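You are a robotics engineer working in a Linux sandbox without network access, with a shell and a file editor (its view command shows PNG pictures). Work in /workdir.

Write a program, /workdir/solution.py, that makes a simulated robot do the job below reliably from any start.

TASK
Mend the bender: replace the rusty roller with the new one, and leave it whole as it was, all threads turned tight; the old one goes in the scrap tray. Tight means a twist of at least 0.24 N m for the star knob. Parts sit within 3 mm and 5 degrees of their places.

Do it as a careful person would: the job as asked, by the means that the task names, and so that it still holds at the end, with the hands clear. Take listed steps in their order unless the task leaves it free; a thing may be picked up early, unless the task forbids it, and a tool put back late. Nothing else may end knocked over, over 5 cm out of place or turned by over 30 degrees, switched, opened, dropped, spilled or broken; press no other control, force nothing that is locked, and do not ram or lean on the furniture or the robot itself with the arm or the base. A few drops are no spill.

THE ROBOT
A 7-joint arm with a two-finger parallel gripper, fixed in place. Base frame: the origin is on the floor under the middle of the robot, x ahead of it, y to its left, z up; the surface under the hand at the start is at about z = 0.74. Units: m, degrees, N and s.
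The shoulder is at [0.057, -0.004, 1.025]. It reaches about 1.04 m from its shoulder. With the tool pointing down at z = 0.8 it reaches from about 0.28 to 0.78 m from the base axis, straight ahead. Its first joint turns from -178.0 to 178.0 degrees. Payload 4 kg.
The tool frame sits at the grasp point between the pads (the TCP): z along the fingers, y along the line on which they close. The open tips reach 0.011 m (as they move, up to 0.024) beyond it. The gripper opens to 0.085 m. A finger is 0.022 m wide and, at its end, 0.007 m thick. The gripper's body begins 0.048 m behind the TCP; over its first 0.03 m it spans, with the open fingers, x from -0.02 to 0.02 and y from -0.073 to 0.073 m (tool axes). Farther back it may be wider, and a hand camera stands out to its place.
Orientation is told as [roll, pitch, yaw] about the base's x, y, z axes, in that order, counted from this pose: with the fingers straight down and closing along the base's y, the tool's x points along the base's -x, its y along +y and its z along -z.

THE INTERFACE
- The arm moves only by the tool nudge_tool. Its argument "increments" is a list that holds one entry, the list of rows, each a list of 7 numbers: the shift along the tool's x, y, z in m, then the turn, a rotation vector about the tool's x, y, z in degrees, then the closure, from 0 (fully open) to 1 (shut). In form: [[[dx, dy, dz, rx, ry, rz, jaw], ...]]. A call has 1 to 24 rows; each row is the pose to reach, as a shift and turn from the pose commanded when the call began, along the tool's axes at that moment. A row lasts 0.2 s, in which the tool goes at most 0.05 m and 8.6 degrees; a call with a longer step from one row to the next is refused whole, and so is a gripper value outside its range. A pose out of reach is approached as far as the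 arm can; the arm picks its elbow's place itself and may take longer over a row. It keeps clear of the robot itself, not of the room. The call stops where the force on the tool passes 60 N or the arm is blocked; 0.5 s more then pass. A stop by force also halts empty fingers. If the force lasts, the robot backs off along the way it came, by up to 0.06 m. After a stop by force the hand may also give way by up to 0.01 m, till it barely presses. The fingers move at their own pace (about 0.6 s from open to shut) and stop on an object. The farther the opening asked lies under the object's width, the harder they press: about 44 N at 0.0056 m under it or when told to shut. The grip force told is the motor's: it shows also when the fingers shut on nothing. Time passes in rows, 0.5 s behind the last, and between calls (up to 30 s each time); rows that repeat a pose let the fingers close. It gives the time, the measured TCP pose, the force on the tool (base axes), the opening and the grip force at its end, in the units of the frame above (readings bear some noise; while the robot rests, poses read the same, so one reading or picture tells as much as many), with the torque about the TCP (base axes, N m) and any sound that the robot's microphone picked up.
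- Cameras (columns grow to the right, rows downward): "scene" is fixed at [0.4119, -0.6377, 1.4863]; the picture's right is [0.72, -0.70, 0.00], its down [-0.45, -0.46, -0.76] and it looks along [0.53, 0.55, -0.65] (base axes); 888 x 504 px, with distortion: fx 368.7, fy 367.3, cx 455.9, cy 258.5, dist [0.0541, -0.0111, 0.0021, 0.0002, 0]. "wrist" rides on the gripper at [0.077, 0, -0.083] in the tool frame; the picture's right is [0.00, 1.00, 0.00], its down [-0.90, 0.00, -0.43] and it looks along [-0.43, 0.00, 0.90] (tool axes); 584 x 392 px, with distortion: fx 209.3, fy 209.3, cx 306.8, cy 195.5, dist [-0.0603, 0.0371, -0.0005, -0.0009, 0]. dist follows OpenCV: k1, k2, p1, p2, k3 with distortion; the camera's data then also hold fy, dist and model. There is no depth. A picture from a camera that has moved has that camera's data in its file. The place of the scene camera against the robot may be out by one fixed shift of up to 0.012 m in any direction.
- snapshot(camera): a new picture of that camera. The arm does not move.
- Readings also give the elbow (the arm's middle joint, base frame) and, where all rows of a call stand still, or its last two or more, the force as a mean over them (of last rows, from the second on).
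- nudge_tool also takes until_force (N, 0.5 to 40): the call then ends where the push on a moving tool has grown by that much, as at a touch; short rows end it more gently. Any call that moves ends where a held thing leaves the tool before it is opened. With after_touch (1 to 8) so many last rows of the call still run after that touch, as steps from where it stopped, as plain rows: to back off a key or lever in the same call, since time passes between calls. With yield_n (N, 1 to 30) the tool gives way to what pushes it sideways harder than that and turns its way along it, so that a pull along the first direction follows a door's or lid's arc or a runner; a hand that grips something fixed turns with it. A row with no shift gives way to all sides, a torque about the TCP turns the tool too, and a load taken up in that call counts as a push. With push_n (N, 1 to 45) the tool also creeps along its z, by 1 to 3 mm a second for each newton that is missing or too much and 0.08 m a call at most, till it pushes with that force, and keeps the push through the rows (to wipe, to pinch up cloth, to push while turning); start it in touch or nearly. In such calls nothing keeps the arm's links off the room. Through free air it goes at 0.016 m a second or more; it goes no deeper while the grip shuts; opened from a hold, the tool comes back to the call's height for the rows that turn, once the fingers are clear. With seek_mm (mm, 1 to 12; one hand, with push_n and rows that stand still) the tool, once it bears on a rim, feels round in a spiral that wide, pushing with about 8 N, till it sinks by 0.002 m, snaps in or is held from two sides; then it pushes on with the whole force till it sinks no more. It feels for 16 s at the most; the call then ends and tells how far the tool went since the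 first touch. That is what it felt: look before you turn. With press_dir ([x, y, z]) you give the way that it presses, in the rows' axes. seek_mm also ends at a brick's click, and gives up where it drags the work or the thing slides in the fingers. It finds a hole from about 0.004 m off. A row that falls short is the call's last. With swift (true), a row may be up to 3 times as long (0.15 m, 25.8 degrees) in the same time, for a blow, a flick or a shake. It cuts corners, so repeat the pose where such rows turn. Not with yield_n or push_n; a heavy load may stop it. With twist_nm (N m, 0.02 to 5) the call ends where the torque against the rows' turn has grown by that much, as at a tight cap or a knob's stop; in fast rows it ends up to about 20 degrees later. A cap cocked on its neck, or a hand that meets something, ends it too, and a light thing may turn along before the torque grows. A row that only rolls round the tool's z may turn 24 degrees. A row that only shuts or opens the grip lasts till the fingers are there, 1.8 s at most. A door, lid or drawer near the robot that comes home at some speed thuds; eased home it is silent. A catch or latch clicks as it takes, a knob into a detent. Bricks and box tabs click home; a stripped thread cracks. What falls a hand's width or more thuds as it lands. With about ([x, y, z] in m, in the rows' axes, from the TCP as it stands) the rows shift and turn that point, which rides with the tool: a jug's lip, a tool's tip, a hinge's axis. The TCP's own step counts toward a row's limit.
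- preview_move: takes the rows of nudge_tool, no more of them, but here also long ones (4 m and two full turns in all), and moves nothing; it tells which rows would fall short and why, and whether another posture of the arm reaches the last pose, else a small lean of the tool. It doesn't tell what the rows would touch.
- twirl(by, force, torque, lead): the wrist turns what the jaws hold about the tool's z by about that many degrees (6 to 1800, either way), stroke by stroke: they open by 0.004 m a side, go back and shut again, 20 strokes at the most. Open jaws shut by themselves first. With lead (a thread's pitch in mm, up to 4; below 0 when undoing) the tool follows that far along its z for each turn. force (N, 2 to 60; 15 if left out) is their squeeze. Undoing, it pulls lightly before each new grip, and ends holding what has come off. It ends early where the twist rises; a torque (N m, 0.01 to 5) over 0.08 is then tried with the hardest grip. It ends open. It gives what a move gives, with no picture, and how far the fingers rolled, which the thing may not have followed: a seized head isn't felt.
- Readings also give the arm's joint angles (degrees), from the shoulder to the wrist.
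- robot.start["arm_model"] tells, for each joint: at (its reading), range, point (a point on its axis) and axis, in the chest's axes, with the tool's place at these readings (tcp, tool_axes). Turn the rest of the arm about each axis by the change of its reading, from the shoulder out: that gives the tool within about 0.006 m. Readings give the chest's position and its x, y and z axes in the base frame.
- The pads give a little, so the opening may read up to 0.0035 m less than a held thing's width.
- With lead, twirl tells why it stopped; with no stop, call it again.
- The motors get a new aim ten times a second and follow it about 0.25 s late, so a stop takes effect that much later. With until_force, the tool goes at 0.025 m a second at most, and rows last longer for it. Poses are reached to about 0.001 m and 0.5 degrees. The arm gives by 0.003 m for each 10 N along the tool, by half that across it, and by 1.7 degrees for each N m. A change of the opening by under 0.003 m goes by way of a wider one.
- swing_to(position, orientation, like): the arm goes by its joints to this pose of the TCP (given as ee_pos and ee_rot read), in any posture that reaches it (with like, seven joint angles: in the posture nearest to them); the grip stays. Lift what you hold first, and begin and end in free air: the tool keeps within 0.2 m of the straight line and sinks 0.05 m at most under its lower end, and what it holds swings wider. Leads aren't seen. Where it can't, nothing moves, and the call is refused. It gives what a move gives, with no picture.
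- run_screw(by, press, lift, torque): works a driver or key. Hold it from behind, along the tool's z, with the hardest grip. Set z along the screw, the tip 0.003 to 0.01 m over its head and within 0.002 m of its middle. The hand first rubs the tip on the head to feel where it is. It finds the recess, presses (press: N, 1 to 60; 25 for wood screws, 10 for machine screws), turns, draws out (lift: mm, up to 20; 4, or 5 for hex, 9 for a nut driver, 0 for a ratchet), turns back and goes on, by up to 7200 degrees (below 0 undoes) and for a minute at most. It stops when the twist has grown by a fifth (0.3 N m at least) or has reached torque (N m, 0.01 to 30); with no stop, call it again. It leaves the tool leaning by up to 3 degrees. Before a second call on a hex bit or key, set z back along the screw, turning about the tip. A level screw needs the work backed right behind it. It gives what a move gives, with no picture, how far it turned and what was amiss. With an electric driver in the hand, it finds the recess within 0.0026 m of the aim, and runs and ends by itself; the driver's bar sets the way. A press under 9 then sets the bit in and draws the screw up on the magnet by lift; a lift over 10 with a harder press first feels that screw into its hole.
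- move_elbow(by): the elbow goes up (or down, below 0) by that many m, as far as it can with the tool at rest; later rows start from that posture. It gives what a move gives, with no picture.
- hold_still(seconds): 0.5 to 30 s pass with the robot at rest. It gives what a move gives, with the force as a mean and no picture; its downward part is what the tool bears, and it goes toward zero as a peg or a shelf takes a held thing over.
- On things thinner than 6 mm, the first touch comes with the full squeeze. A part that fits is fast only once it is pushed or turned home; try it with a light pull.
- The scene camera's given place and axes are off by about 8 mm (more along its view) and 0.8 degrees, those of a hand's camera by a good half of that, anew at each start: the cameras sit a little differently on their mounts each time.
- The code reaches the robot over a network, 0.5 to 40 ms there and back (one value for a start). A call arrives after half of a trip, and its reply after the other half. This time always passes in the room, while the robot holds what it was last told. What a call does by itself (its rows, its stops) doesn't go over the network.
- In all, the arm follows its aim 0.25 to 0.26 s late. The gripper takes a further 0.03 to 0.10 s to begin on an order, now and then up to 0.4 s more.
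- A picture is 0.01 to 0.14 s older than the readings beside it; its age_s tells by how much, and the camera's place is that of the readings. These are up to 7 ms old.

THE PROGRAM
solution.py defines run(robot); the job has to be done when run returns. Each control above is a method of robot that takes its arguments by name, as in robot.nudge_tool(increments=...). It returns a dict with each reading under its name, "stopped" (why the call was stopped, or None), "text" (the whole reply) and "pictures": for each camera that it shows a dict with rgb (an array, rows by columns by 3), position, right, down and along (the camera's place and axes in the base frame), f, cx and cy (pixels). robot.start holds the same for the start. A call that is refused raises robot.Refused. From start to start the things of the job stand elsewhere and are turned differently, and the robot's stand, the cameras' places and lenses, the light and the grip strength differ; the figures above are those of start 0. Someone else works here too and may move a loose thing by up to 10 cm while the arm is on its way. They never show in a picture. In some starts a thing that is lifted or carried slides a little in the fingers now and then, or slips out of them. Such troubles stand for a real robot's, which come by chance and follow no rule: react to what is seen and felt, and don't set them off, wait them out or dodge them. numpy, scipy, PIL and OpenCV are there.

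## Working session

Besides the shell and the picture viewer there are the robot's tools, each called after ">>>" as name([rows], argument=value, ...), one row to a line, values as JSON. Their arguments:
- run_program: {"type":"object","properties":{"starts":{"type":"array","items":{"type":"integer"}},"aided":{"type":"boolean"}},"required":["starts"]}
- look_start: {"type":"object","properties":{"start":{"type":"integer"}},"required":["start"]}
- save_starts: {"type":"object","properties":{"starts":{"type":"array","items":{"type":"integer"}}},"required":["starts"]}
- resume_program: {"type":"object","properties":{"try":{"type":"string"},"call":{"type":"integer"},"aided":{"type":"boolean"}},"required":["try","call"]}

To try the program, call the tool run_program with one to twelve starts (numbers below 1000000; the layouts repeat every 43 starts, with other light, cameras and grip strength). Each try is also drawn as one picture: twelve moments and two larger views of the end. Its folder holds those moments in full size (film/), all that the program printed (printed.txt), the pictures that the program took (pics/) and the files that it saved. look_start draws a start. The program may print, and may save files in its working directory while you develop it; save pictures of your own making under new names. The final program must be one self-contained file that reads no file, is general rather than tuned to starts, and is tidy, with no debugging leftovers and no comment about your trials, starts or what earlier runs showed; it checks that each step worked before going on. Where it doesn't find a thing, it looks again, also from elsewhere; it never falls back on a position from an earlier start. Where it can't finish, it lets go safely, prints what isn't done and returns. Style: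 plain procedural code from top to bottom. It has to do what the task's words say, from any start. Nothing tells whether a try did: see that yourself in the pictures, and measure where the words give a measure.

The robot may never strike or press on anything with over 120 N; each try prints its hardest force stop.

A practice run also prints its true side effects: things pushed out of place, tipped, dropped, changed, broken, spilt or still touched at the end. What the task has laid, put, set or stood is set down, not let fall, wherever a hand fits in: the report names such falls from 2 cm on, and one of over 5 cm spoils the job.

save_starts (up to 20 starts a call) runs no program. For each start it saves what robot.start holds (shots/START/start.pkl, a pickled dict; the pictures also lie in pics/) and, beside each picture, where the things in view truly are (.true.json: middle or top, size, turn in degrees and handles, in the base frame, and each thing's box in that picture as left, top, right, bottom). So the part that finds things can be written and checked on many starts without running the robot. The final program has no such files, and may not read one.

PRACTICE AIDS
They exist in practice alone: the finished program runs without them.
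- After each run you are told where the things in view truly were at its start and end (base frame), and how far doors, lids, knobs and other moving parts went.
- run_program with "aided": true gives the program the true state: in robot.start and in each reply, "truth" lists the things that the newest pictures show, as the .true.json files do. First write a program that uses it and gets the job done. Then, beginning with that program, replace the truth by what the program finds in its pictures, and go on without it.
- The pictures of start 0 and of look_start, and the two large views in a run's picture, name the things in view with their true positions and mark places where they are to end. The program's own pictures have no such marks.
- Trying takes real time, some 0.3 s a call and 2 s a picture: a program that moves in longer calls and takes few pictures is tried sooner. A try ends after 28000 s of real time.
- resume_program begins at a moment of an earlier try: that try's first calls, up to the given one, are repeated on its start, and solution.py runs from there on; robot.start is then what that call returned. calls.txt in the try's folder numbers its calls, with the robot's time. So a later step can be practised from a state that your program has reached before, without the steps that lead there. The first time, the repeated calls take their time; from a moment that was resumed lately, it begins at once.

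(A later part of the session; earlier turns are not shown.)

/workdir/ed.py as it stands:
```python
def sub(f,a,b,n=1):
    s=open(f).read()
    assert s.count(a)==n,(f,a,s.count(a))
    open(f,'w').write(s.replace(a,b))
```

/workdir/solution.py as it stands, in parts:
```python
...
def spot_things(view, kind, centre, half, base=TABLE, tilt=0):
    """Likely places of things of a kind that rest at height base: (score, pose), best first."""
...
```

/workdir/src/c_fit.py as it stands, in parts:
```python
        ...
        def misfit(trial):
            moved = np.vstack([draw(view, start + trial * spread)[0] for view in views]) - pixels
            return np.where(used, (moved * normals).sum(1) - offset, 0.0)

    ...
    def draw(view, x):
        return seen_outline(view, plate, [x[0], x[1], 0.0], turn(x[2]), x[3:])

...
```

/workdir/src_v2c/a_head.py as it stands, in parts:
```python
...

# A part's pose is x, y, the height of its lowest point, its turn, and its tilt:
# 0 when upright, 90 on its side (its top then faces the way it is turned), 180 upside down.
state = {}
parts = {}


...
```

```bash
cd /workdir && cat src/c_fit* src/d_move*
```

```text
# ---------------------------------------------------------------- outlines
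# An outline is an array of rows: a point on the edge of a level face, the way the edge runs
# there (with the face on its left), and the depth of the wall that may show below it.

def rectangle(u_range, v_half, height, counts, wall=0.0):
    """Outline of a level rectangle, short of its corners."""
    near, far = u_range
    corners = np.array([(far, -v_half), (far, v_half), (near, v_half), (near, -v_half)])
    rows = []
    for start, end, count in zip(corners, np.roll(corners, -1, 0), counts * 2):
        way = (end - start) / np.linalg.norm(end - start)
        rows += [[*point, height, *way, 0.0, wall]
                 for point in np.linspace(start + 0.004 * way, end - 0.004 * way, count)]
    return np.array(rows)


def circle(radius, height, count, v=0.0, lobes=0.0, wall=0.0):
    """Outline of a level disc, or of a five-lobed star."""
    a = np.linspace(0, 2 * np.pi, count, endpoint=False)
    points = (radius + lobes * np.cos(5 * a))[:, None] * np.stack([np.cos(a), np.sin(a)], 1)
    ways = np.roll(points, -1, 0) - np.roll(points, 1, 0)
    ways /= np.linalg.norm(ways, axis=1, keepdims=True)
    return np.column_stack([points + [0.0, v], np.full(count, height), ways,
                            np.zeros(count), np.full(count, wall)])


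def seen_outline(view, outline, position, axes, lens=None):
    """Pixels and outward normals of an outline whose frame has this place and these axes."""
    points, ways = outline[:, :3] @ axes.T + position, outline[:, 3:6] @ axes.T
    facing = (np.cross(ways, axes[:, 2]) * (camera(view)[0] - points)).sum(1) > 0
    points = points - (facing * outline[:, 6])[:, None] * axes[:, 2]
    pixels = project(view, points, lens)
    normals = (project(view, points + 0.0005 * ways, lens) - pixels)[:, ::-1] * [-1, 1]
    return pixels, normals / np.maximum(np.linalg.norm(normals, axis=1, keepdims=True), 1e-9)


def find_edges(view, pixels, normals, reach, tone):
    """How far along each normal the colour changes most, and by how much.

    tone weighs red, green and blue so that the inside is the higher; None takes any change.
    """
    steps = np.arange(-reach - 1.5, reach + 1.6, 0.5)
    sideways = normals[:, None, ::-1] * [1, -1]
    line = pixels[:, None] + steps[:, None] * normals[:, None]
    profile = sum(sample(view["image"], line + k * sideways) for k in (-0.7, 0.0, 0.7)) / 3
    change = profile[:, :-4] - profile[:, 4:]
    strength = np.linalg.norm(change, axis=2) if tone is None else change @ tone
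    rows, best = np.arange(len(pixels)), strength[:, 1:-1].argmax(1) + 1
    before, peak, after = (strength[rows, best + k] for k in (-1, 0, 1))
    offset = steps[best + 2] + 0.25 * (after - before) / np.maximum(2 * peak - before - after, 1e-6)
    height, width = view["image"].shape[:2]
    inside = (line.min(1) > 1).all(1) & (line.max(1) < [width - 2, height - 2]).all(1)
    return offset, peak * (inside & (peak >= before) & (peak >= after))


def fit_outline(views, draw, start, spread, reaches, tone=None):
    """Adjust the numbers x till the pixels of draw(view, x) lie on edges in all views.

    spread tells how far off each number may be at the start. Returns x and, for each view,
    the share of the outline that found its edge.
    """
    start, spread = np.array(start, float), np.array(spread, float)
    scaled = np.zeros(len(start))
    for reach in reaches:
        drawn = [draw(view, start + scaled * spread) for view in views]
        offset, strength = np.hstack([find_edges(view, *lines, reach, tone)
                                      for view, lines in zip(views, drawn)])
        pixels, normals = np.hstack(drawn)
        used = strength > 0.06

        def misfit(trial):
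            moved = np.vstack([draw(view, start + trial * spread)[0] for view in views]) - pixels
            return np.where(used, (moved * normals).sum(1) - offset, 0.0)

        scaled = least_squares(lambda trial: np.r_[misfit(trial), 0.3 * trial], scaled,
                               loss="cauchy", f_scale=0.15 * reach, max_nfev=12).x
    good = used & (np.abs(misfit(scaled)) < 0.8)
    return start + scaled * spread, good.reshape(len(views), -1).mean(1)


def calibrate(views, rough):
    """Fit the bender's plate in wrist views; gives its frame and how the camera really sits."""
    plate = rectangle(PLATE_U, PLATE_V, PLATE_TOP, (26, 20), PLATE_TOP - TABLE)

    def draw(view, x):
        return seen_outline(view, plate, [x[0], x[1], 0.0], turn(x[2]), x[3:])

    spread = [0.005, 0.005, 2.0] + [0.003] * 3 + [0.008] * 3
    x, shares = fit_outline(views, draw, [*rough, *np.zeros(6)], spread, (32, 20, 12, 6, 3, 2),
                            np.array([-1.0, 0.0, 1.0]))
    return x[:3], x[3:], shares


def outline_of(kind, holes=True):
    """Outline of the top face of a kind of part, over the middle of its underside."""
    shape = KINDS[kind]
    half, height = shape["half"], shape["height"]
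    if kind == "bar":
        rim = rectangle((-half[0], half[0]), half[1], height, (24, 8))
    elif kind == "knob":
        rim = circle(half, height, 60, lobes=shape["lobes"], wall=0.009)
    else:
        rim = circle(half, height, 48)
    places = (-POST_V, POST_V) if kind == "bar" else (0.0,)
    return np.vstack([rim] + [circle(shape["hole"], height, 16, v) for v in places if holes])


def fit_part(views, kind, guess, holes=True):
    """Pose of a level part from its edges, and the share of them that the poorest view shows.

    The bar's place along its length is guessed only roughly, so several are tried.
    """
    outline, along = outline_of(kind, holes), np.append(turn(guess[3])[:, 1], 0.0)
    fits = [fit_outline(views, lambda view, x: seen_outline(view, outline, x[:3], turn(x[3])),
                        guess[:4] + shift * along, [0.003, 0.003, 0.004, 5.0], (5, 3, 2))
            for shift in (np.linspace(-0.015, 0.015, 7) if kind == "bar" else [0.0])]
    x, shares = max(fits, key=lambda fit: fit[1].sum())
    return np.array([*x, 0.0]), shares.min()


# ---------------------------------------------------------------- reach and room

def tool_axes(yaw, lean):
    """Axes of the tool when it is turned by yaw and then leaned by a rotation vector."""
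    return rotation(lean) @ turn(yaw) @ TOOL_DOWN


def pitched(yaw, pitch):
    """The lean that tips the camera's side of the hand up by a pitch."""
    return pitch * turn(yaw)[:, 1]


def middle_yaw(point):
    """The yaw at which the last joint is in the middle of its range: the camera is outermost."""
    x, y = point[:2] - state["shoulder"][:2]
    return np.degrees(np.arctan2(y, x)) - 180.0


def work_yaw(point, offset=-90.0):
    """A yaw against the bender, as far as the last joint allows; at -90 the fingers close across the bar."""
    middle = middle_yaw(point)
    return float(np.clip(nearest(state["bender"][2] + offset, middle, 360), middle - ROLL, middle + ROLL))


def in_reach(point, lean):
    """Whether the arm can bring the leaning tool to a point."""
    wrist = point + state["hand length"] * rotation(lean) @ UP
    return np.linalg.norm(wrist - state["shoulder"]) < 0.955 * state["arm length"]


def lean_to_reach(point):
    """The least lean outwards that brings a point in reach, or None."""
    leans = (pitched(middle_yaw(point), pitch) for pitch in range(41))
    return next((lean for lean in leans if in_reach(point, lean)), None)


def column(centre, radius, top):
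    """Points (x, y, top) around a round obstacle."""
    return circle(radius, top, 16)[:, :3] + at_height(centre, 0.0)


def crank():
    """Points (x, y, top) on the bender's crank and the roller under it."""
    hub, handle = from_bender([CRANK_HUB, CRANK_HANDLE])
    return np.vstack([column(hub, 0.028, TABLE + 0.055), column(handle, 0.014, TABLE + 0.195)]
                     + [column(spot, 0.014, TABLE + 0.122) for spot in np.linspace(hub, handle, 8)])


def obstacles(name, pose=None):
    """Points (x, y, top) on the bender and the loose things, but not on a part or its posts in a pose."""
    plate = rectangle(PLATE_U, PLATE_V, PLATE_TOP + 0.002, (30, 24))
    points = [crank(), np.column_stack([from_bender(plate[:, :2]), plate[:, 2]])]
    for post in from_bender([(0.0, -POST_V), (0.0, POST_V)]):
        if pose is None or outside(KINDS[parts[name]["kind"]], post - pose[:2], pose[3]) > 0:
            points += [column(post, 0.026, TABLE + 0.055), column(post, 0.018, TABLE + 0.1)]
    for other, part in parts.items():
        if other != name and part["pose"] is not None and not part["mounted"]:
            shape, place = KINDS[part["kind"]], part["pose"]
            grid = level_grid(place, 0.1, 0.004)
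            edge = grid[np.abs(outside(shape, grid - place[:2], place[3])) < 0.002]
            points.append(np.column_stack([edge, np.full(len(edge), place[2] + shape["height"])]))
    return np.vstack(points)


def clearance(points, position, axes, opening):
    """Least distance between obstacles and the hand with what it holds; below 0 where they overlap."""
    boxes = HAND + [(-0.011, 0.011, opening / 2 + 0.009, -0.024), (-0.018, 0.018, opening / 2 + 0.028, 0.018)]
    if state["held"]:
        shape, (ahead, _, beyond) = state["held"]["shape"], state["held"]["centre"]
        length = np.max(shape["half"])
        boxes.append((ahead - length, ahead + length, opening / 2, -beyond - shape["height"] / 2))
    x, y, z = ((points - position) @ axes).T
    gaps = [[np.maximum(near - x, x - far), np.abs(y) - half, height + z] for near, far, half, height in boxes]
    return (np.linalg.norm(np.maximum(gaps, 0.0), axis=1) + np.minimum(np.max(gaps, axis=1), 0.0)).min()


def safe_height(spot, yaw, lean):
    """Height of the TCP at which the hand clears the bender at a spot."""
    room = clearance(crank(), at_height(spot, CARRY), tool_axes(yaw, lean), state["reading"]["width"])
    return CARRY if room > 0.015 else OVER_CRANK


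# ---------------------------------------------------------------- moving the arm

def tool_pose():
    """Measured place and axes of the tool."""
    reading = state["reading"]
    turned = Rotation.from_euler("xyz", reading["ee_rot"], degrees=True).as_matrix()
    return np.array(reading["ee_pos"], float), turned @ TOOL_DOWN


def between(first, second):
    """Rotation vector that takes the first axes to the second, along the first."""
    return Rotation.from_matrix(first.T @ second).as_rotvec(degrees=True)


def attitude():
    """Commanded yaw and lean; the yaw counts whole turns as the last joint does."""
    position, axes = state["aim"]
    lean = np.cross(-UP, axes[:, 2])
    size = np.linalg.norm(lean)
    lean = lean * np.degrees(np.arcsin(size)) / max(size, 1e-9)
    level = rotation(-lean) @ axes @ TOOL_DOWN
    yaw = np.degrees(np.arctan2(level[1, 0], level[0, 0]))
    return nearest(yaw, middle_yaw(position) + state["reading"]["joint angles"][6], 360), lean


def nudge(rows, **options):
    """Run rows (shift, turn, closure) and keep track of the commanded pose; True if not stopped."""
    rows = np.array(rows, float)
    position, axes = state["aim"]
    state["reading"] = state["robot"].nudge_tool(increments=[rows.tolist()], **options)
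    state["jaw"] = rows[-1, 6]
    stopped, shift = state["reading"]["stopped"], axes @ rows[-1, :3]
    if not stopped and "push_n" not in options:
        state["aim"] = (position + shift, axes @ rotation(rows[-1, 3:6]))
    elif "until_force" in options and shift.any():
        done = (tool_pose()[0] - position) @ shift / (shift @ shift)
        state["aim"] = (position + done * shift, axes @ rotation(done * rows[-1, 3:6]))
    else:
        state["aim"] = tool_pose()
    return not stopped


def jaw_around(width):
    """The closure at which the fingers pass easily around a width."""
    return max(0.0, 1.0 - (width + SLACK) / FULL_OPENING)


def set_jaw(jaw, rest=0):
    """Open or shut the fingers where the hand is."""
    nudge([[0.0] * 6 + [jaw]] * (1 + rest))


def glide(point, yaw, lean, step, rest=0, **options):
    """Go in a straight line, by steps of a length; True if nothing stopped the hand."""
    while True:
        (position, axes), (yaw_now, lean_now) = state["aim"], attitude()
        way, by_yaw, by_lean = point - position, yaw - yaw_now, lean - lean_now
        count = int(max(np.linalg.norm(way) / step, (abs(by_yaw) + np.linalg.norm(by_lean)) / 8)) + 1
        rows = [[*axes.T @ way * f, *between(axes, tool_axes(yaw_now + f * by_yaw, lean_now + f * by_lean)),
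                 state["jaw"]] for f in np.arange(1, min(count, 20) + 1) / count]
        if count <= 20:
            return nudge(rows + rows[-1:] * rest, **options)
        if not nudge(rows, **options):
            return False


def straight_to(height):
    """The point at a height straight over or under the TCP."""
    return at_height(state["aim"][0], height)


def feel(point, force=4.0, step=0.005):
    """Go on with care; True if the hand got there without meeting that force."""
    return glide(point, *attitude(), step, until_force=force)


def move(point, yaw, lean, rest=3):
    """Go through free air; True if the hand arrived."""
    for attempt in range(4):
        if not glide(point, yaw, lean, 0.03 if state["held"] else 0.04, rest):
            break
        if np.linalg.norm(state["reading"]["force"]) > 15.0:
            relax()
            break
        (position, axes), (aimed, aimed_axes) = tool_pose(), state["aim"]
        error = between(aimed_axes, axes)
        if np.linalg.norm(position - aimed) < (0.003 if rest else 0.008) and np.abs(error).max() < 2.0:
            if rest:
                state["aim"] = (aimed + 0.4 * (position - aimed), aimed_axes @ rotation(0.4 * error))
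            return True
        if attempt:
            state["reading"] = state["robot"].move_elbow(by=0.3)
        state["aim"], rest = tool_pose(), max(rest, 2)
    return False


def travel(point, yaw, lean):
    """Go up, across and down to a point, feeling the way down next to the crank; True if the hand arrived."""
    start, end = (state["aim"][0], *attitude()), (point, yaw, lean)
    height = max(safe_height(*pose) for pose in zip(*map(np.linspace, start, end)))
    for spot, stop_yaw, stop_lean in (start, end):
        stop = at_height(spot, height)
        if not in_reach(stop, stop_lean) and lean_to_reach(stop) is not None:
            stop_lean = lean_to_reach(stop)
        if spot[2] < height - 0.004 and not move(stop, stop_yaw, stop_lean, rest=0):
            return False
    if point[2] < safe_height(*end) - 0.05 and not glide(point, yaw, lean, 0.005, until_force=4.0):
        return False
    return move(point, yaw, lean)


def relax():
    """Give way till the hand no longer presses down or sideways on anything."""
    for _ in range(4):
        set_jaw(state["jaw"], rest=2)
        force = np.array(state["reading"].get("mean force", state["reading"]["force"]))
        force[2] = max(force[2], 0.0)
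        if np.abs(force).max() < 2.0:
            break
        nudge([[*state["aim"][1].T @ (force * GIVE), 0.0, 0.0, 0.0, state["jaw"]]])
    state["aim"] = tool_pose()


def snapshot():
    """A view from the wrist camera."""
    set_jaw(state["jaw"])
    return prepare(state["robot"].snapshot(camera="wrist")["pictures"]["wrist"], tool_pose())


def look_down(spot, height=CARRY, yaw=None):
    """A view from the wrist camera, as nearly over a spot as the arm gets it with the TCP at a height."""
    if yaw is None:
        yaw = work_yaw(spot) if in_reach(at_height(spot, height), LEVEL) else middle_yaw(spot)
    lean = LEVEL
    for _ in range(4):
        point = at_height(spot - (tool_axes(yaw, lean) @ CAMERA_PLACE)[:2], height)
        point[2] = max(height, safe_height(point, yaw, lean))
        while lean_to_reach(point) is None:
            point[:2] += 0.05 * (state["shoulder"] - point)[:2]
        lean = lean_to_reach(point)
    travel(point, yaw, lean)
    return snapshot()
```

```bash
cd /workdir && cat src/e_find*
```

```text
# ---------------------------------------------------------------- finding things

def begin(robot):
    """Take the arm's measures, and bring its elbow up and its wrist to the middle of its range."""
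    model = robot.start["arm_model"]
    joints = np.array(model["point"])
    parts.clear()
    state.update({"robot": robot, "reading": robot.start, "jaw": 0.0, "held": None, "lens": np.zeros(6),
                  "shoulder": robot.start["chest position"] + joints[1] @ robot.start["chest axes"],
                  "arm length": np.linalg.norm(np.diff(joints[[1, 3, 5]], axis=0), axis=1).sum(),
                  "hand length": np.linalg.norm(joints[5] - model["tcp"])})
    state["aim"] = tool_pose()
    point = straight_to(HIGH)
    yaw = middle_yaw(point)
    move(point, *attitude(), rest=0)
    state["reading"] = robot.swing_to(position=point.tolist(), orientation=[0.0, 0.0, nearest(yaw, 0, 360)],
                                      like=[yaw + 180.0, 15.0, 0.0, 75.0, 0.0, 90.0, 0.0])
    state["aim"] = tool_pose()


def wide_views():
    """Views of the room from the scene camera and from the wrist, at one lookout after another."""
    for heading in (None, 0, -50, 50, -100, 100):
        if heading is not None:
            point = turn(heading) @ [0.5, 0.0, HIGH]
            move(point, middle_yaw(point), LEVEL)
        yield prepare(state["robot"].snapshot(camera="scene")["pictures"]["scene"])
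        yield snapshot()


def survey_bender():
    """Measure the bender and the wrist camera from several sides; gives the views, or None."""
    views = []
    for u, v, height, offset in LOOKOUTS:
        spot = from_bender([u, v])
        views.append(look_down(spot, TABLE + height, work_yaw(spot, offset)))
        if len(views) == 1:
            score, state["bender"] = spot_bender(views[0], spot, 0.3, 0.004)
            if score < 0.25:
                return None
    frame, lens, shares = calibrate(views, state["bender"])
    if np.median(shares) < 0.55 or shares.min() < 0.35:
        return None
    state["bender"], state["lens"] = frame, lens
    return views


def find_bender():
    """Look around till the bender is found and measured; gives the views of it."""
    for view in wide_views():
        score, state["bender"] = spot_bender(view, (0.0, 0.0), 0.95, 0.006)
        views = survey_bender() if score > 0.2 else None
        if views:
            return views
        move(straight_to(HIGH), *attitude(), rest=0)
    raise RuntimeError("the bender was not found")


def seat_of(name):
    """Pose of a part in its place in the bender."""
    part = parts[name]
    return np.array([*from_bender([0.0, part["post"]]), KINDS[part["kind"]]["seat"], state["bender"][2], 0.0])


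def take_stock(views):
    """List the parts: which post the rusty roller is on, and where the loose things seem to be."""
    rust = [sum(likeness(view, level_grid(post, 0.03, 0.002), TABLE + 0.04, "rust")[0].sum() for view in views)
            for post in from_bender([(0.0, -POST_V), (0.0, POST_V)])]
    if max(rust) < 2 * min(rust) + 20:
        raise RuntimeError("it is not clear which roller is the rusty one")
    post = POST_V if rust[1] > rust[0] else -POST_V
    for name, kind, v in (("first knob", "knob", post), ("second knob", "knob", -post), ("bar", "bar", 0.0),
                          ("collar", "collar", post), ("rusty roller", "rusty", post)):
        parts[name] = {"kind": kind, "post": v, "mounted": True}
        parts[name]["pose"] = seat_of(name)
    for name, kind in (("tray", "tray"), ("new roller", "roller")):
        parts[name] = {"kind": kind, "post": post, "mounted": False, "pose": None}
        found = [each for view in views[:4] for each in candidates(view, name, view["tool"][0], 0.45)]
        score, pose = max(found, key=lambda each: each[0], default=(0.0, None))
        parts[name]["pose"] = pose if score > 0.7 else None
    for name in ("first knob", "second knob"):
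        inspect_post(name)


def note_pose(name, pose):
    """Keep the pose in which a part is seen; the bar is taken to point the way it did before."""
    if name == "bar":
        pose[3] = nearest(pose[3], parts[name]["pose"][3], 180)
    parts[name]["pose"] = pose


def in_tray(spot, margin):
    """Whether a spot lies this far inside the tray."""
    tray = parts["tray"]["pose"]
    return tray is not None and outside(KINDS["tray"], spot[:2] - tray[:2], tray[3]) < -margin


def on_plate(spot, margin):
    """Whether a spot lies on the bender's plate or within a margin round it."""
    u, v = to_bender(spot[:2])
    return PLATE_U[0] - margin < u < PLATE_U[1] + margin and abs(v) < PLATE_V + margin


def ground(spot):
    """Height of what a loose part would lie on there."""
    return PLATE_TOP if on_plate(spot, 0.0) else TABLE + 0.004 * in_tray(spot, 0.0)


def taken(name, pose):
    """Whether what was spotted there belongs to the bender, or is another part of the same kind."""
    kind = parts[name]["kind"]
    posts = [] if kind == "bar" else from_bender([(0.0, -POST_V), (0.0, POST_V), CRANK_HUB])
    twins = [part["pose"] for other, part in parts.items() if other != name and part["kind"] == kind]
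    return any(apart(pose, post) < 0.03 for post in posts) or any(apart(pose, twin) < 0.02 for twin in twins)


def on_bench(view, kind, pose):
    """Whether most of what shows round a spotted thing is the bench's wood."""
    grid = level_grid(pose, np.linalg.norm(KINDS[kind]["half"]) + 0.05, 0.004)
    ring = np.abs(outside(KINDS[kind], grid - pose[:2], pose[3]) - 0.03) < 0.01
    other, shown = likeness(view, grid, TABLE, "any")
    return other[ring].sum() < 0.4 * shown[ring].sum()


def candidates(view, name, centre, half, base=TABLE, tilt=0):
    """Spots in reach where a view may show a loose part: (score, pose), best first."""
    kind = parts[name]["kind"]
    return [(score, pose) for score, pose in spot_things(view, kind, centre, half, base, tilt)
            if lean_to_reach(at_height(pose, CARRY)) is not None and not taken(name, pose)
            and (score > 0.85 or on_plate(pose, 0.07) or in_tray(pose, -0.04) or on_bench(view, kind, pose))]


def search_views(spot):
    """Wide views of the bench: first around a spot, then farther and farther from it."""
    spots = from_bender([(-0.1, v) for v in (-0.45, -0.2, 0.05, 0.3, 0.55)] + [(0.1, 0.3), (0.05, 0.05)])
    for each in [beside(spot, 0.0, 0.05)] + sorted(spots, key=lambda other: apart(other, spot)):
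        yield look_down(each, OVER_CRANK + 0.02)


def leaning_knob(view, pose):
    """Pose of a spotted knob if its brass core shows well off its middle, as when it leans; else None."""
    grid = level_grid(pose, 0.016, 0.0005)
    brass = likeness(view, grid, pose[2] + 0.02, "yellow")[0]
    if brass.mean() < 0.01:
        return None
    x, y = np.average(grid, (0, 1), np.dstack([brass, brass])) - pose[:2]
    return np.array([*pose[:3], np.degrees(np.arctan2(y, x)), KNOB_SLANT]) if np.hypot(x, y) > 0.004 else None


def examine(name, guess):
    """Look straight down on where a loose part may be: how sure it is to be there, its pose, and the view.

    Only an upright part is made sure by its edges; a mere match counts less on the edge of something else.
    """
    kind, others = parts[name]["kind"], obstacles(name).T
    for _ in range(2):
        view = look_down(guess[:2])
        found = [each for tilt in ((0,) if kind == "bar" else (0, 90))
                 for each in candidates(view, name, guess, 0.06, ground(guess), tilt)]
        if not found:
            return 0.0, None, view
        for _, pose in found:
            pose[2] = ground(pose)
            fitted, share = fit_part([view], kind, pose) if not pose[4] else (pose, 0.0)
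            if share > 0.55:
                return 1.0, fitted, view
        score, pose = max(((score - 0.15 * (apart(others, pose).min() < 0.012), pose) for score, pose in found),
                          key=lambda each: each[0])
        if apart(pose, guess) < 0.015:
            break
        guess = pose
    leaning = leaning_knob(view, pose) if kind == "knob" and score > 0.45 and on_bench(view, kind, pose) else None
    return (score, pose, view) if leaning is None else (0.9, leaning, view)


def guesses(name):
    """Spots where a loose part may be: where it was last, then whatever the wide views show."""
    last, tried = parts[name]["pose"], []
    if last is not None:
        yield last
    for view in search_views(from_bender([-0.1, 0.1]) if last is None else last):
        for _, guess in candidates(view, name, view["tool"][0], 0.45):
            if all(apart(guess, other) > 0.02 for other in tried):
                tried.append(guess)
                yield guess


def locate(name):
    """Find a loose part and note its pose; gives the view from over it."""
    best = (0.0, None, None)
    for guess in guesses(name):
        best = max(best, examine(name, guess), key=lambda found: found[0])
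        if best[0] > 0.82:
            break
    if best[0] < 0.6:
        raise RuntimeError(f"the {name} was not found")
    note_pose(name, best[1])
    return best[2]


def inspect_post(name):
    """Look whether a part is up on the bender at its post, and note its pose; True if it is home."""
    part, seat = parts[name], seat_of(name)
    kind, part["mounted"] = part["kind"], False
    for offset, way in ((-90.0, 1.0), (-180.0, -1.0)):
        views = [look_down(beside(seat, 0.0, way * v), yaw=work_yaw(seat, offset)) for v in (0.06, -0.01)]
        found = [each for rise in (0.0, 0.008, 0.02) for each in spot_things(views[1], kind, seat, 0.04, seat[2] + rise)]
        if not found:
            continue
        score, rough = max(found, key=lambda each: each[0])
        pose, share = fit_part(views, kind, rough, holes=False)
        if share > 0.45 or score > (0.55 if apart(rough, seat) < 0.015 else 0.7):
            pose = pose if share > 0.45 else rough
            centred = apart(pose, seat) < 0.0035
            home = centred and pose[2] < seat[2] + 0.0045
            pose[:2] = seat[:2] if centred else pose[:2]
            pose[2] = seat[2] if home else max(pose[2], seat[2])
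            note_pose(name, pose)
            part["mounted"] = True
            return home
    return False
```

```bash
cd /workdir && cat src/f_task*
```

```text
# ---------------------------------------------------------------- taking hold and letting go

def plan_grip(name, pose, wish=None):
    """Place of the TCP, yaw and lean to hold a part in a pose, in reach and clear of other things.

    A part that does not stand upright is taken with the camera tipped down towards its top,
    so that tipping the camera up rights it.
    """
    kind, middle = parts[name]["kind"], middle_yaw(pose)
    shape, points = shape_of(kind, pose[4]), obstacles(name, pose)
    wish = work_yaw(pose) if wish is None else wish
    first, period = {"knob": (pose[3], 36), "bar": (pose[3] - 90, 180)}.get(kind, (wish, 10))
    if pose[4] % 180:
        first, period = pose[3] - 180, shape["symmetry"]
    plans = []
    for exact in np.arange(middle - 180 + (first - middle + 180) % period, middle + 180, period):
        yaw = np.clip(exact, middle - ROLL, middle + ROLL)
        spot = pose[:2] + (kind == "bar") * BAR_GRIP * turn(yaw)[:2, 0]
        for pitch in range(PITCHES[0], 41, 5):
            lean, slant = pitched(yaw, pitch), np.radians(abs(pitch))
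            axes = tool_axes(yaw, lean)
            bite = max(shape["grip"], 0.001 + 0.012 * np.cos(slant) + 0.011 * np.sin(slant))
            point = at_height(spot, pose[2] + bite) - BITE * axes[:, 2]
            if in_reach(at_height(point, max(CARRY, point[2] + 0.08)), lean):
                tight = max(0.005 - clearance(points, point, axes, shape["width"] + SLACK), 0.0) / 0.005
                missed = sum(abs(yaw - other) < 25 for other in parts[name].get("missed", ()))
                cost = (300 * tight + 60 * missed + 5 * abs(yaw - exact) + abs(yaw - wish) / 30
                        + 2 * abs(pitch - PITCHES[0] * (pose[4] > 0)))
                plans.append((cost, point, yaw, lean))
    if not plans:
        raise RuntimeError(f"the {name} is out of reach")
    return min(plans, key=lambda plan: plan[0])[1:]


def held_centre():
    """Where the middle of the held part is."""
    position, axes = tool_pose()
    return position + axes @ state["held"]["centre"]


def holds(name):
    """Whether the fingers are shut on a part; if they have lost it, note where."""
    if state["reading"]["stopped"]:
        set_jaw(1.0, rest=1)
    if abs(state["reading"]["width"] - (state["held"] or KINDS[parts[name]["kind"]])["width"]) < 0.0045:
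        return True
    if state["held"]:
        parts[name]["pose"][:2] = held_centre()[:2]
        state["held"] = None
    return False


def close_on(name):
    """Shut the fingers on a part, and note how it sits in them; True if they have it.

    A loose part that leans on something may be caught askew; it then has to be put down again first.
    """
    set_jaw(1.0)
    kind, pose, width = parts[name]["kind"], parts[name]["pose"], state["reading"]["width"]
    shape, (position, axes), askew = KINDS[kind], tool_pose(), not holds(name)
    if askew and (parts[name]["mounted"] or not shape["height"] - 0.003 < width < 1.2 * shape["width"]):
        return False
    centre = pose[:3] + UP * shape_of(kind, pose[4])["height"] / 2
    tilt = pose[4] + np.degrees(np.arcsin(axes[2, 0]))
    state["held"] = {"shape": shape, "width": width, "centre": axes.T @ (centre - position) * [1.0, 0.0, 1.0],
                     "turn": pose[3] - attitude()[0], "tilt": tilt, "upright": abs(tilt) < 8 and not askew}
    return True


def grasp(name, point, yaw):
    """Come down around a part and shut the fingers; a yaw that fails is avoided from then on."""
    if feel(point) and close_on(name):
        return True
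    parts[name].setdefault("missed", []).append(yaw)
    return False


def let_go():
    """Open the fingers a little and rise clear."""
    set_jaw(min(state["jaw"], jaw_around(state["reading"]["width"])))
    state["held"] = None
    for _ in range(3):
        if state["aim"][0][2] > CARRY - 0.002 or glide(straight_to(CARRY), *attitude(), 0.015):
            break


def put_down():
    """Lower whatever is between the shut fingers till it touches, and let go."""
    if state["jaw"] == 1.0 and state["reading"]["width"] > 0.004:
        feel(straight_to(TABLE + 0.01))
    let_go()


def pick_loose(name):
    """Find a loose part, look at it again from close by, and shut the fingers on it."""
    part = parts[name]
    above = locate(name)
    point, yaw, lean = plan_grip(name, part["pose"])
    if not (travel(at_height(point, CARRY), yaw, lean) and feel(point + 0.065 * UP)):
        return False
    view, kind, pose = snapshot(), part["kind"], part["pose"]
    fitted, share = fit_part([above, view], kind, pose) if not pose[4] else (pose, 0.0)
    if share > 0.5:
        rise = fitted[2] - ground(fitted)
        fitted[4] = 180 * (kind == "knob" and rise < -KNOB_BOSS / 2)
        fitted[2] -= rise * (rise < 0.004)
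        part["pose"] = fitted
    elif not pose[4] and not spot_things(view, kind, pose, 0.006, pose[2]):
        return False
    point, yaw, lean = plan_grip(name, part["pose"], yaw)
    return move(point + 0.065 * UP, yaw, lean, rest=2) and grasp(name, point, yaw)


def take_hold(name):
    """Get a part into the fingers, free to be lifted; True if it is."""
    part = parts[name]
    state["jaw"] = jaw_around(KINDS[part["kind"]]["width"])
    if not part["mounted"]:
        return pick_loose(name)
    if part["kind"] == "knob" and apart(part["pose"], seat_of(name)) < 0.002:
        return unscrew(name)
    point, yaw, lean = plan_grip(name, part["pose"])
    return travel(at_height(point, CARRY), yaw, lean) and grasp(name, point, yaw)


def lift(name):
    """Lift the held part, with care where it may catch on the bender; True if it came along."""
    if on_plate(held_centre(), 0.04):
        underside = held_centre()[2] - state["held"]["shape"]["height"] / 2
        clear = state["aim"][0][2] + STUD_TOP + 0.012 - underside
        for _ in range(3):
            if feel(straight_to(clear), force=15.0) or not holds(name):
                break
            relax()
        else:
            return False
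        parts[name]["mounted"] = False
    return holds(name) and carry(name, state["aim"][0], *attitude())


def carry(name, spot, yaw, lean):
    """Take the hand to the height of carrying over a spot; True if the part came there with it."""
    arrived = travel(at_height(spot, CARRY), yaw, lean)
    return holds(name) and arrived


def upright_lean(yaw):
    """The lean at which the held part is as nearly upright as the hand can bring it."""
    return pitched(yaw, np.clip(state["held"]["tilt"], *PITCHES))


def resting_point(place, yaw, lean):
    """Where the TCP is when the held part rests on a place."""
    held, axes = state["held"], tool_axes(yaw, lean)
    up = axes @ rotation([0.0, -held["tilt"], 0.0]) @ -UP
    height = held["shape"]["height"] * abs(up[2]) + held["shape"]["width"] * np.hypot(up[0], up[1])
    return place[:3] + UP * height / 2 - axes @ held["centre"]


# ---------------------------------------------------------------- on the bench and in the tray

def set_down(name, spot, yaw, lean):
    """Carry the held part over a spot, lower it till it stands and let go; True if it does so."""
    point = resting_point(at_height(spot, ground(spot)), yaw, lean)
    if not carry(name, point, yaw, lean):
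        return False
    touched = not (feel(point + 0.012 * UP) and feel(point - 0.02 * UP, force=3.0, step=0.002))
    if holds(name) and touched and tool_pose()[0][2] < point[2] + 0.016:
        parts[name]["pose"] = np.array([*held_centre()[:2], ground(spot), yaw + state["held"]["turn"], 0.0])
        let_go()
        return True
    if state["held"]:
        carry(name, point, yaw, lean)
    return False


def free_spot(name, blocked):
    """The spot in front of the bender, with room around it, that is nearest to the part's post."""
    part = parts[name]
    wish = {"knob": (-0.12, 2.6 * part["post"]), "bar": (-0.13, 0.0)}.get(part["kind"], (-0.2, part["post"]))
    spots = np.array([(u, v) for u in np.arange(-0.21, -0.105, 0.01) for v in np.arange(-0.3, 0.31, 0.01)])
    points = to_bender(np.vstack([obstacles(name)[:, :2], *blocked]))
    room = outside(KINDS[part["kind"]], points[None] - spots[:, None], 0.0).min(1)
    needed = 0.045 + 0.001 * np.linalg.norm(upright_lean(0.0))
    cost = np.linalg.norm(spots - wish, axis=1) + 20 * np.maximum(needed - room, 0.0)
    return from_bender(spots[cost.argmin()])


def park(name):
    """Stand the held part on a spot of the bench that is seen to be free; True if it stands there."""
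    shape, blocked = KINDS[parts[name]["kind"]], []
    for _ in range(5):
        spot = free_spot(name, blocked)
        yaw = work_yaw(spot)
        view = look_down(beside(spot, 0.1, 0.02), yaw=yaw)
        if not holds(name):
            return False
        grid = level_grid(spot, 0.14, 0.003)
        things = cv2.erode(likeness(view, grid, TABLE + 0.005, "any")[0], np.ones((3, 3))) > 0.7
        things &= to_bender(grid)[..., 0] < to_bender(spot)[0] + 0.05
        blocked.append(grid[things])
        if not (things & (outside(shape, grid - spot, state["bender"][2]) < 0.025)).any():
            done = set_down(name, spot, yaw, upright_lean(yaw))
            if not state["held"]:
                return done
            blocked.append(spot[None])
    raise RuntimeError(f"there is no free place to put the {name} down")


def find_tray(name):
    """Look for the tray with a part in the hand; False if that has slipped out meanwhile."""
    tray = parts["tray"]
    front = from_bender([-0.1, -0.27]) if tray["pose"] is None else beside(tray["pose"], -0.1, 0.03)
    view, views = look_down(front, CARRY + 0.02, work_yaw(front)), search_views(front)
    while view is not None:
        if not holds(name):
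            return False
        found = candidates(view, "tray", view["tool"][0], 0.45)
        if found and found[0][0] > 0.7:
            tray["pose"] = found[0][1]
            return True
        view = next(views, None)
    raise RuntimeError("the scrap tray was not found")


def scrapped(name):
    """Look whether a part lies in the tray."""
    tray, part = parts["tray"], parts[name]
    view = look_down(tray["pose"][:2], CARRY + 0.05)
    trays = spot_things(view, "tray", tray["pose"], 0.15)
    if trays:
        tray["pose"] = trays[0][1]
    found = spot_things(view, part["kind"], tray["pose"], 0.1, ground(tray["pose"]))
    if found:
        part["pose"] = found[0][1]
    return bool(trays and found) and in_tray(part["pose"], 0.015)


def scrap(name):
    """Stand the held part in the scrap tray; True if it is then seen there."""
    if not find_tray(name):
        return False
    spot = parts["tray"]["pose"][:2]
    return set_down(name, spot, work_yaw(spot), lean_to_reach(at_height(spot, CARRY))) and scrapped(name)


# ---------------------------------------------------------------- on the posts

def slide_on(name):
    """Lower the held part over its post, feeling for it where it catches; True if it is down and let go."""
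    part, seat = parts[name], seat_of(name)
    seat[2] += KNOB_LEAD_IN * (part["kind"] == "knob")
    yaw, held_turn = plan_grip(name, seat)[1], state["held"]["turn"]
    if name == "bar":
        yaw = work_yaw(seat, nearest(90.0, -held_turn, 180))
    lean = upright_lean(yaw)
    point = resting_point(seat, yaw, lean)
    if not carry(name, point, yaw, lean):
        return False
    feel(point + UP * (STUD_TOP + 0.006 - seat[2]))
    seeks, part["mounted"] = 0, True
    while holds(name) and seeks < 4 and apart(tool_pose()[0], point) < 0.006:
        before = tool_pose()[0][2]
        feel(straight_to(point[2] - 0.004), force=5.0, step=0.003)
        height = tool_pose()[0][2]
        relax()
        if not holds(name):
            break
        if height < point[2] + 0.006:
            let_go()
            part["pose"] = np.array([*seat[:3], yaw + held_turn, 0.0])
            return True
        if height > before - 0.002:
            seeks += 1
            nudge([[0.0] * 6 + [1.0]] * 3, push_n=9.0, seek_mm=4.0)
    if state["held"] and not lift(name):
        put_down()
    return False


def mount(name):
    """Put the held part in its place in the bender; True if it is then seen there."""
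    return slide_on(name) and inspect_post(name)


def rolls(by, step, jaw, sink=0.0):
    """Rows that roll the tool, clockwise from above where by is over 0."""
    return [[0.0, 0.0, sink, 0.0, 0.0, np.sign(by) * angle, jaw] for angle in range(step, abs(by) + 1, step)]


def straddle(name, roll):
    """Bring the open fingers down around a knob on its stud, with the last joint near a roll."""
    pose = parts[name]["pose"]
    state["jaw"] = jaw_around(KINDS["knob"]["width"])
    point = at_height(seat_of(name), pose[2] + KINDS["knob"]["grip"] + BITE)
    return travel(at_height(point, CARRY), nearest(pose[3], middle_yaw(pose) + roll, 36), LEVEL) and feel(point)


def follow_thread(end):
    """Move the shut fingers by one stroke's worth of thread towards a height of the knob."""
    most = THREAD * STROKE / 360
    sink = state["aim"][0][2] - (end + KINDS["knob"]["grip"] + BITE)
    nudge([[0.0, 0.0, np.clip(sink, -most, most), 0.0, 0.0, 0.0, 1.0]])


def unscrew(name):
    """Turn a knob off its stud, stroke by stroke; True if a light pull then shows it free in the hand."""
    if not straddle(name, -STROKE / 2):
        return False
    wide, pull = state["jaw"], 0.005
    parts[name]["pose"][2] = KINDS["knob"]["seat"] + KNOB_LEAD_IN
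    for _ in range(20):
        if not close_on(name):
            return False
        nudge(rolls(-STROKE, 24, 1.0))
        follow_thread(parts[name]["pose"][2] + 0.001)
        height = tool_pose()[0][2]
        nudge([[0.0, 0.0, -pull, 0.0, 0.0, 0.0, 1.0]] * 3)
        if not holds(name):
            return False
        if tool_pose()[0][2] > height + 0.003 and state["reading"]["force"][2] > -3.0:
            return True
        state["held"] = None
        nudge([[0.0, 0.0, pull, 0.0, 0.0, 0.0, jaw] for jaw in (1.0, wide)] + rolls(STROKE, 24, wide, pull))
    return False


def screw_down(name):
    """Turn a knob that is on its stud till the twist rises, and let go; True if it did rise."""
    if not straddle(name, STROKE / 2):
        return False
    wide = state["jaw"]
    for _ in range(18):
        set_jaw(1.0)
        if not holds(name):
            return False
        follow_thread(KINDS["knob"]["seat"])
        if not nudge(rolls(STROKE, 18, 1.0), twist_nm=0.15):
            let_go()
            return True
        nudge([[0.0] * 6 + [wide]] + rolls(-STROKE, 24, wide))
    return False


def tighten(name):
    """Turn a knob on by small steps, and let go; True if it took the twist that makes it tight.

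    The pads may slip from one lobe to the next, so the twist is judged over three steps.
    """
    if not straddle(name, 45.0):
        return False
    idle, twists, best = state["reading"]["torque"][2], [0.0, 0.0], 0.0
    set_jaw(1.0)
    while best < TIGHT and len(twists) < 40 and holds(name):
        nudge([[0.0] * 5 + [3.0, 1.0]] * 2)
        twists.append(state["reading"]["torque"][2] - idle)
        best = max(best, np.mean(twists[-3:]))
    let_go()
    return best > TIGHT_ENOUGH


def fasten(name):
    """Put the held knob on its stud and screw it down; once it is seen to be home, turn it tight."""
    if not slide_on(name):
        return False
    for _ in range(3):
        if not (screw_down(name) and inspect_post(name)):
            return False
        if tighten(name):
            return True
    return False


# ---------------------------------------------------------------- the job

def bring(name, deliver):
    """Take a part up and deliver it; whenever it slips or does not go, find it and begin again."""
    part = parts[name]
    for _ in range(10):
        if take_hold(name) and lift(name):
            part["missed"] = []
            if (deliver is park or state["held"]["upright"]) and deliver(name):
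                return
            if state["held"]:
                park(name)
        put_down()
        if part["mounted"] or apart(part["pose"], seat_of(name)) < 0.05:
            inspect_post(name)
    raise RuntimeError(f"the {name} could not be brought to its place")


def withdraw():
    """Let go safely, and take the hand up and away from the bender."""
    put_down()
    state["jaw"] = 0.0
    if parts:
        spot = from_bender([-0.15, 0.0])
        travel(at_height(spot, OVER_CRANK), work_yaw(spot), LEVEL)


def run(robot):
    """Take the bender apart as far as its rusty roller, and build it up again with the new one."""
    steps = [("take off", "first knob", park), ("take off", "second knob", park), ("take off", "bar", park),
             ("take off", "collar", park), ("scrap", "rusty roller", scrap), ("put on", "new roller", mount),
             ("put on", "collar", mount), ("put on", "bar", mount), ("screw on", "first knob", fasten),
             ("screw on", "second knob", fasten)]
    try:
        begin(robot)
        take_stock(find_bender())
        while steps:
            bring(*steps[0][1:])
            steps.pop(0)
        if not scrapped("rusty roller"):
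            steps.append(("scrap", "rusty roller", scrap))
            bring("rusty roller", scrap)
        print("The bender is mended, and the rusty roller is in the scrap tray.")
    except (RuntimeError, robot.Refused) as trouble:
        print(f"Stopped: {trouble}.")
        print("Not done:", "; ".join(f"{verb} the {name}" for verb, name, _ in steps))
    withdraw()
```

```bash
cd /workdir && cat ed.py && python3 - <<'E'
from ed import sub
import os
E
```

```text
def sub(f,a,b,n=1):
    s=open(f).read()
    assert s.count(a)==n,(f,a,s.count(a))
    open(f,'w').write(s.replace(a,b))
```

```bash
cd /workdir && python3 - <<'E'
from ed import sub
sub('src/a_head.py','''# A part's pose is x, y, the height of its lowest point, its turn, and its tilt:
# 0 when upright, 90 on its side (its top then faces the way it is turned), 180 upside down.
state = {}
parts = {}
''','''# A part's pose is x, y, the height of its lowest point, its turn, and its tilt: 0 when upright,
# 90 on its side, 180 upside down. The top of a tipped part faces the way that it is turned.
state = {}   # the robot, its last reading and order, what it holds, and the bender's frame
parts = {}   # by name: kind, pose, post, and whether it is up on the bender
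''')
sub('src/e_find.py','''        found = [each for rise in (0.0, 0.008, 0.02) for each in spot_things(views[1], kind, seat, 0.04, seat[2] + rise)]
''','''        found = [each for rise in (0.0, 0.008, 0.02)
                 for each in spot_things(views[1], kind, seat, 0.04, seat[2] + rise)]
''')
sub('src/c_fit.py','''        def misfit(trial):
            moved = np.vstack([draw(view, start + trial * spread)[0] for view in views]) - pixels''','''        def misfit(change):
            moved = np.vstack([draw(view, start + change * spread)[0] for view in views]) - pixels''')
sub('src/c_fit.py','''lambda trial: np.r_[misfit(trial), 0.3 * trial], scaled,''','''lambda change: np.r_[misfit(change), 0.3 * change], scaled,''')
E
./mk.sh final && cp solution.py final_v1.py && tail -5 solution.py
```

```text
1251 solution.py
        print("The bender is mended, and the rusty roller is in the scrap tray.")
    except (RuntimeError, robot.Refused) as trouble:
        print(f"Stopped: {trouble}.")
        print("Not done:", "; ".join(f"{verb} the {name}" for verb, name, _ in steps))
    withdraw()
```

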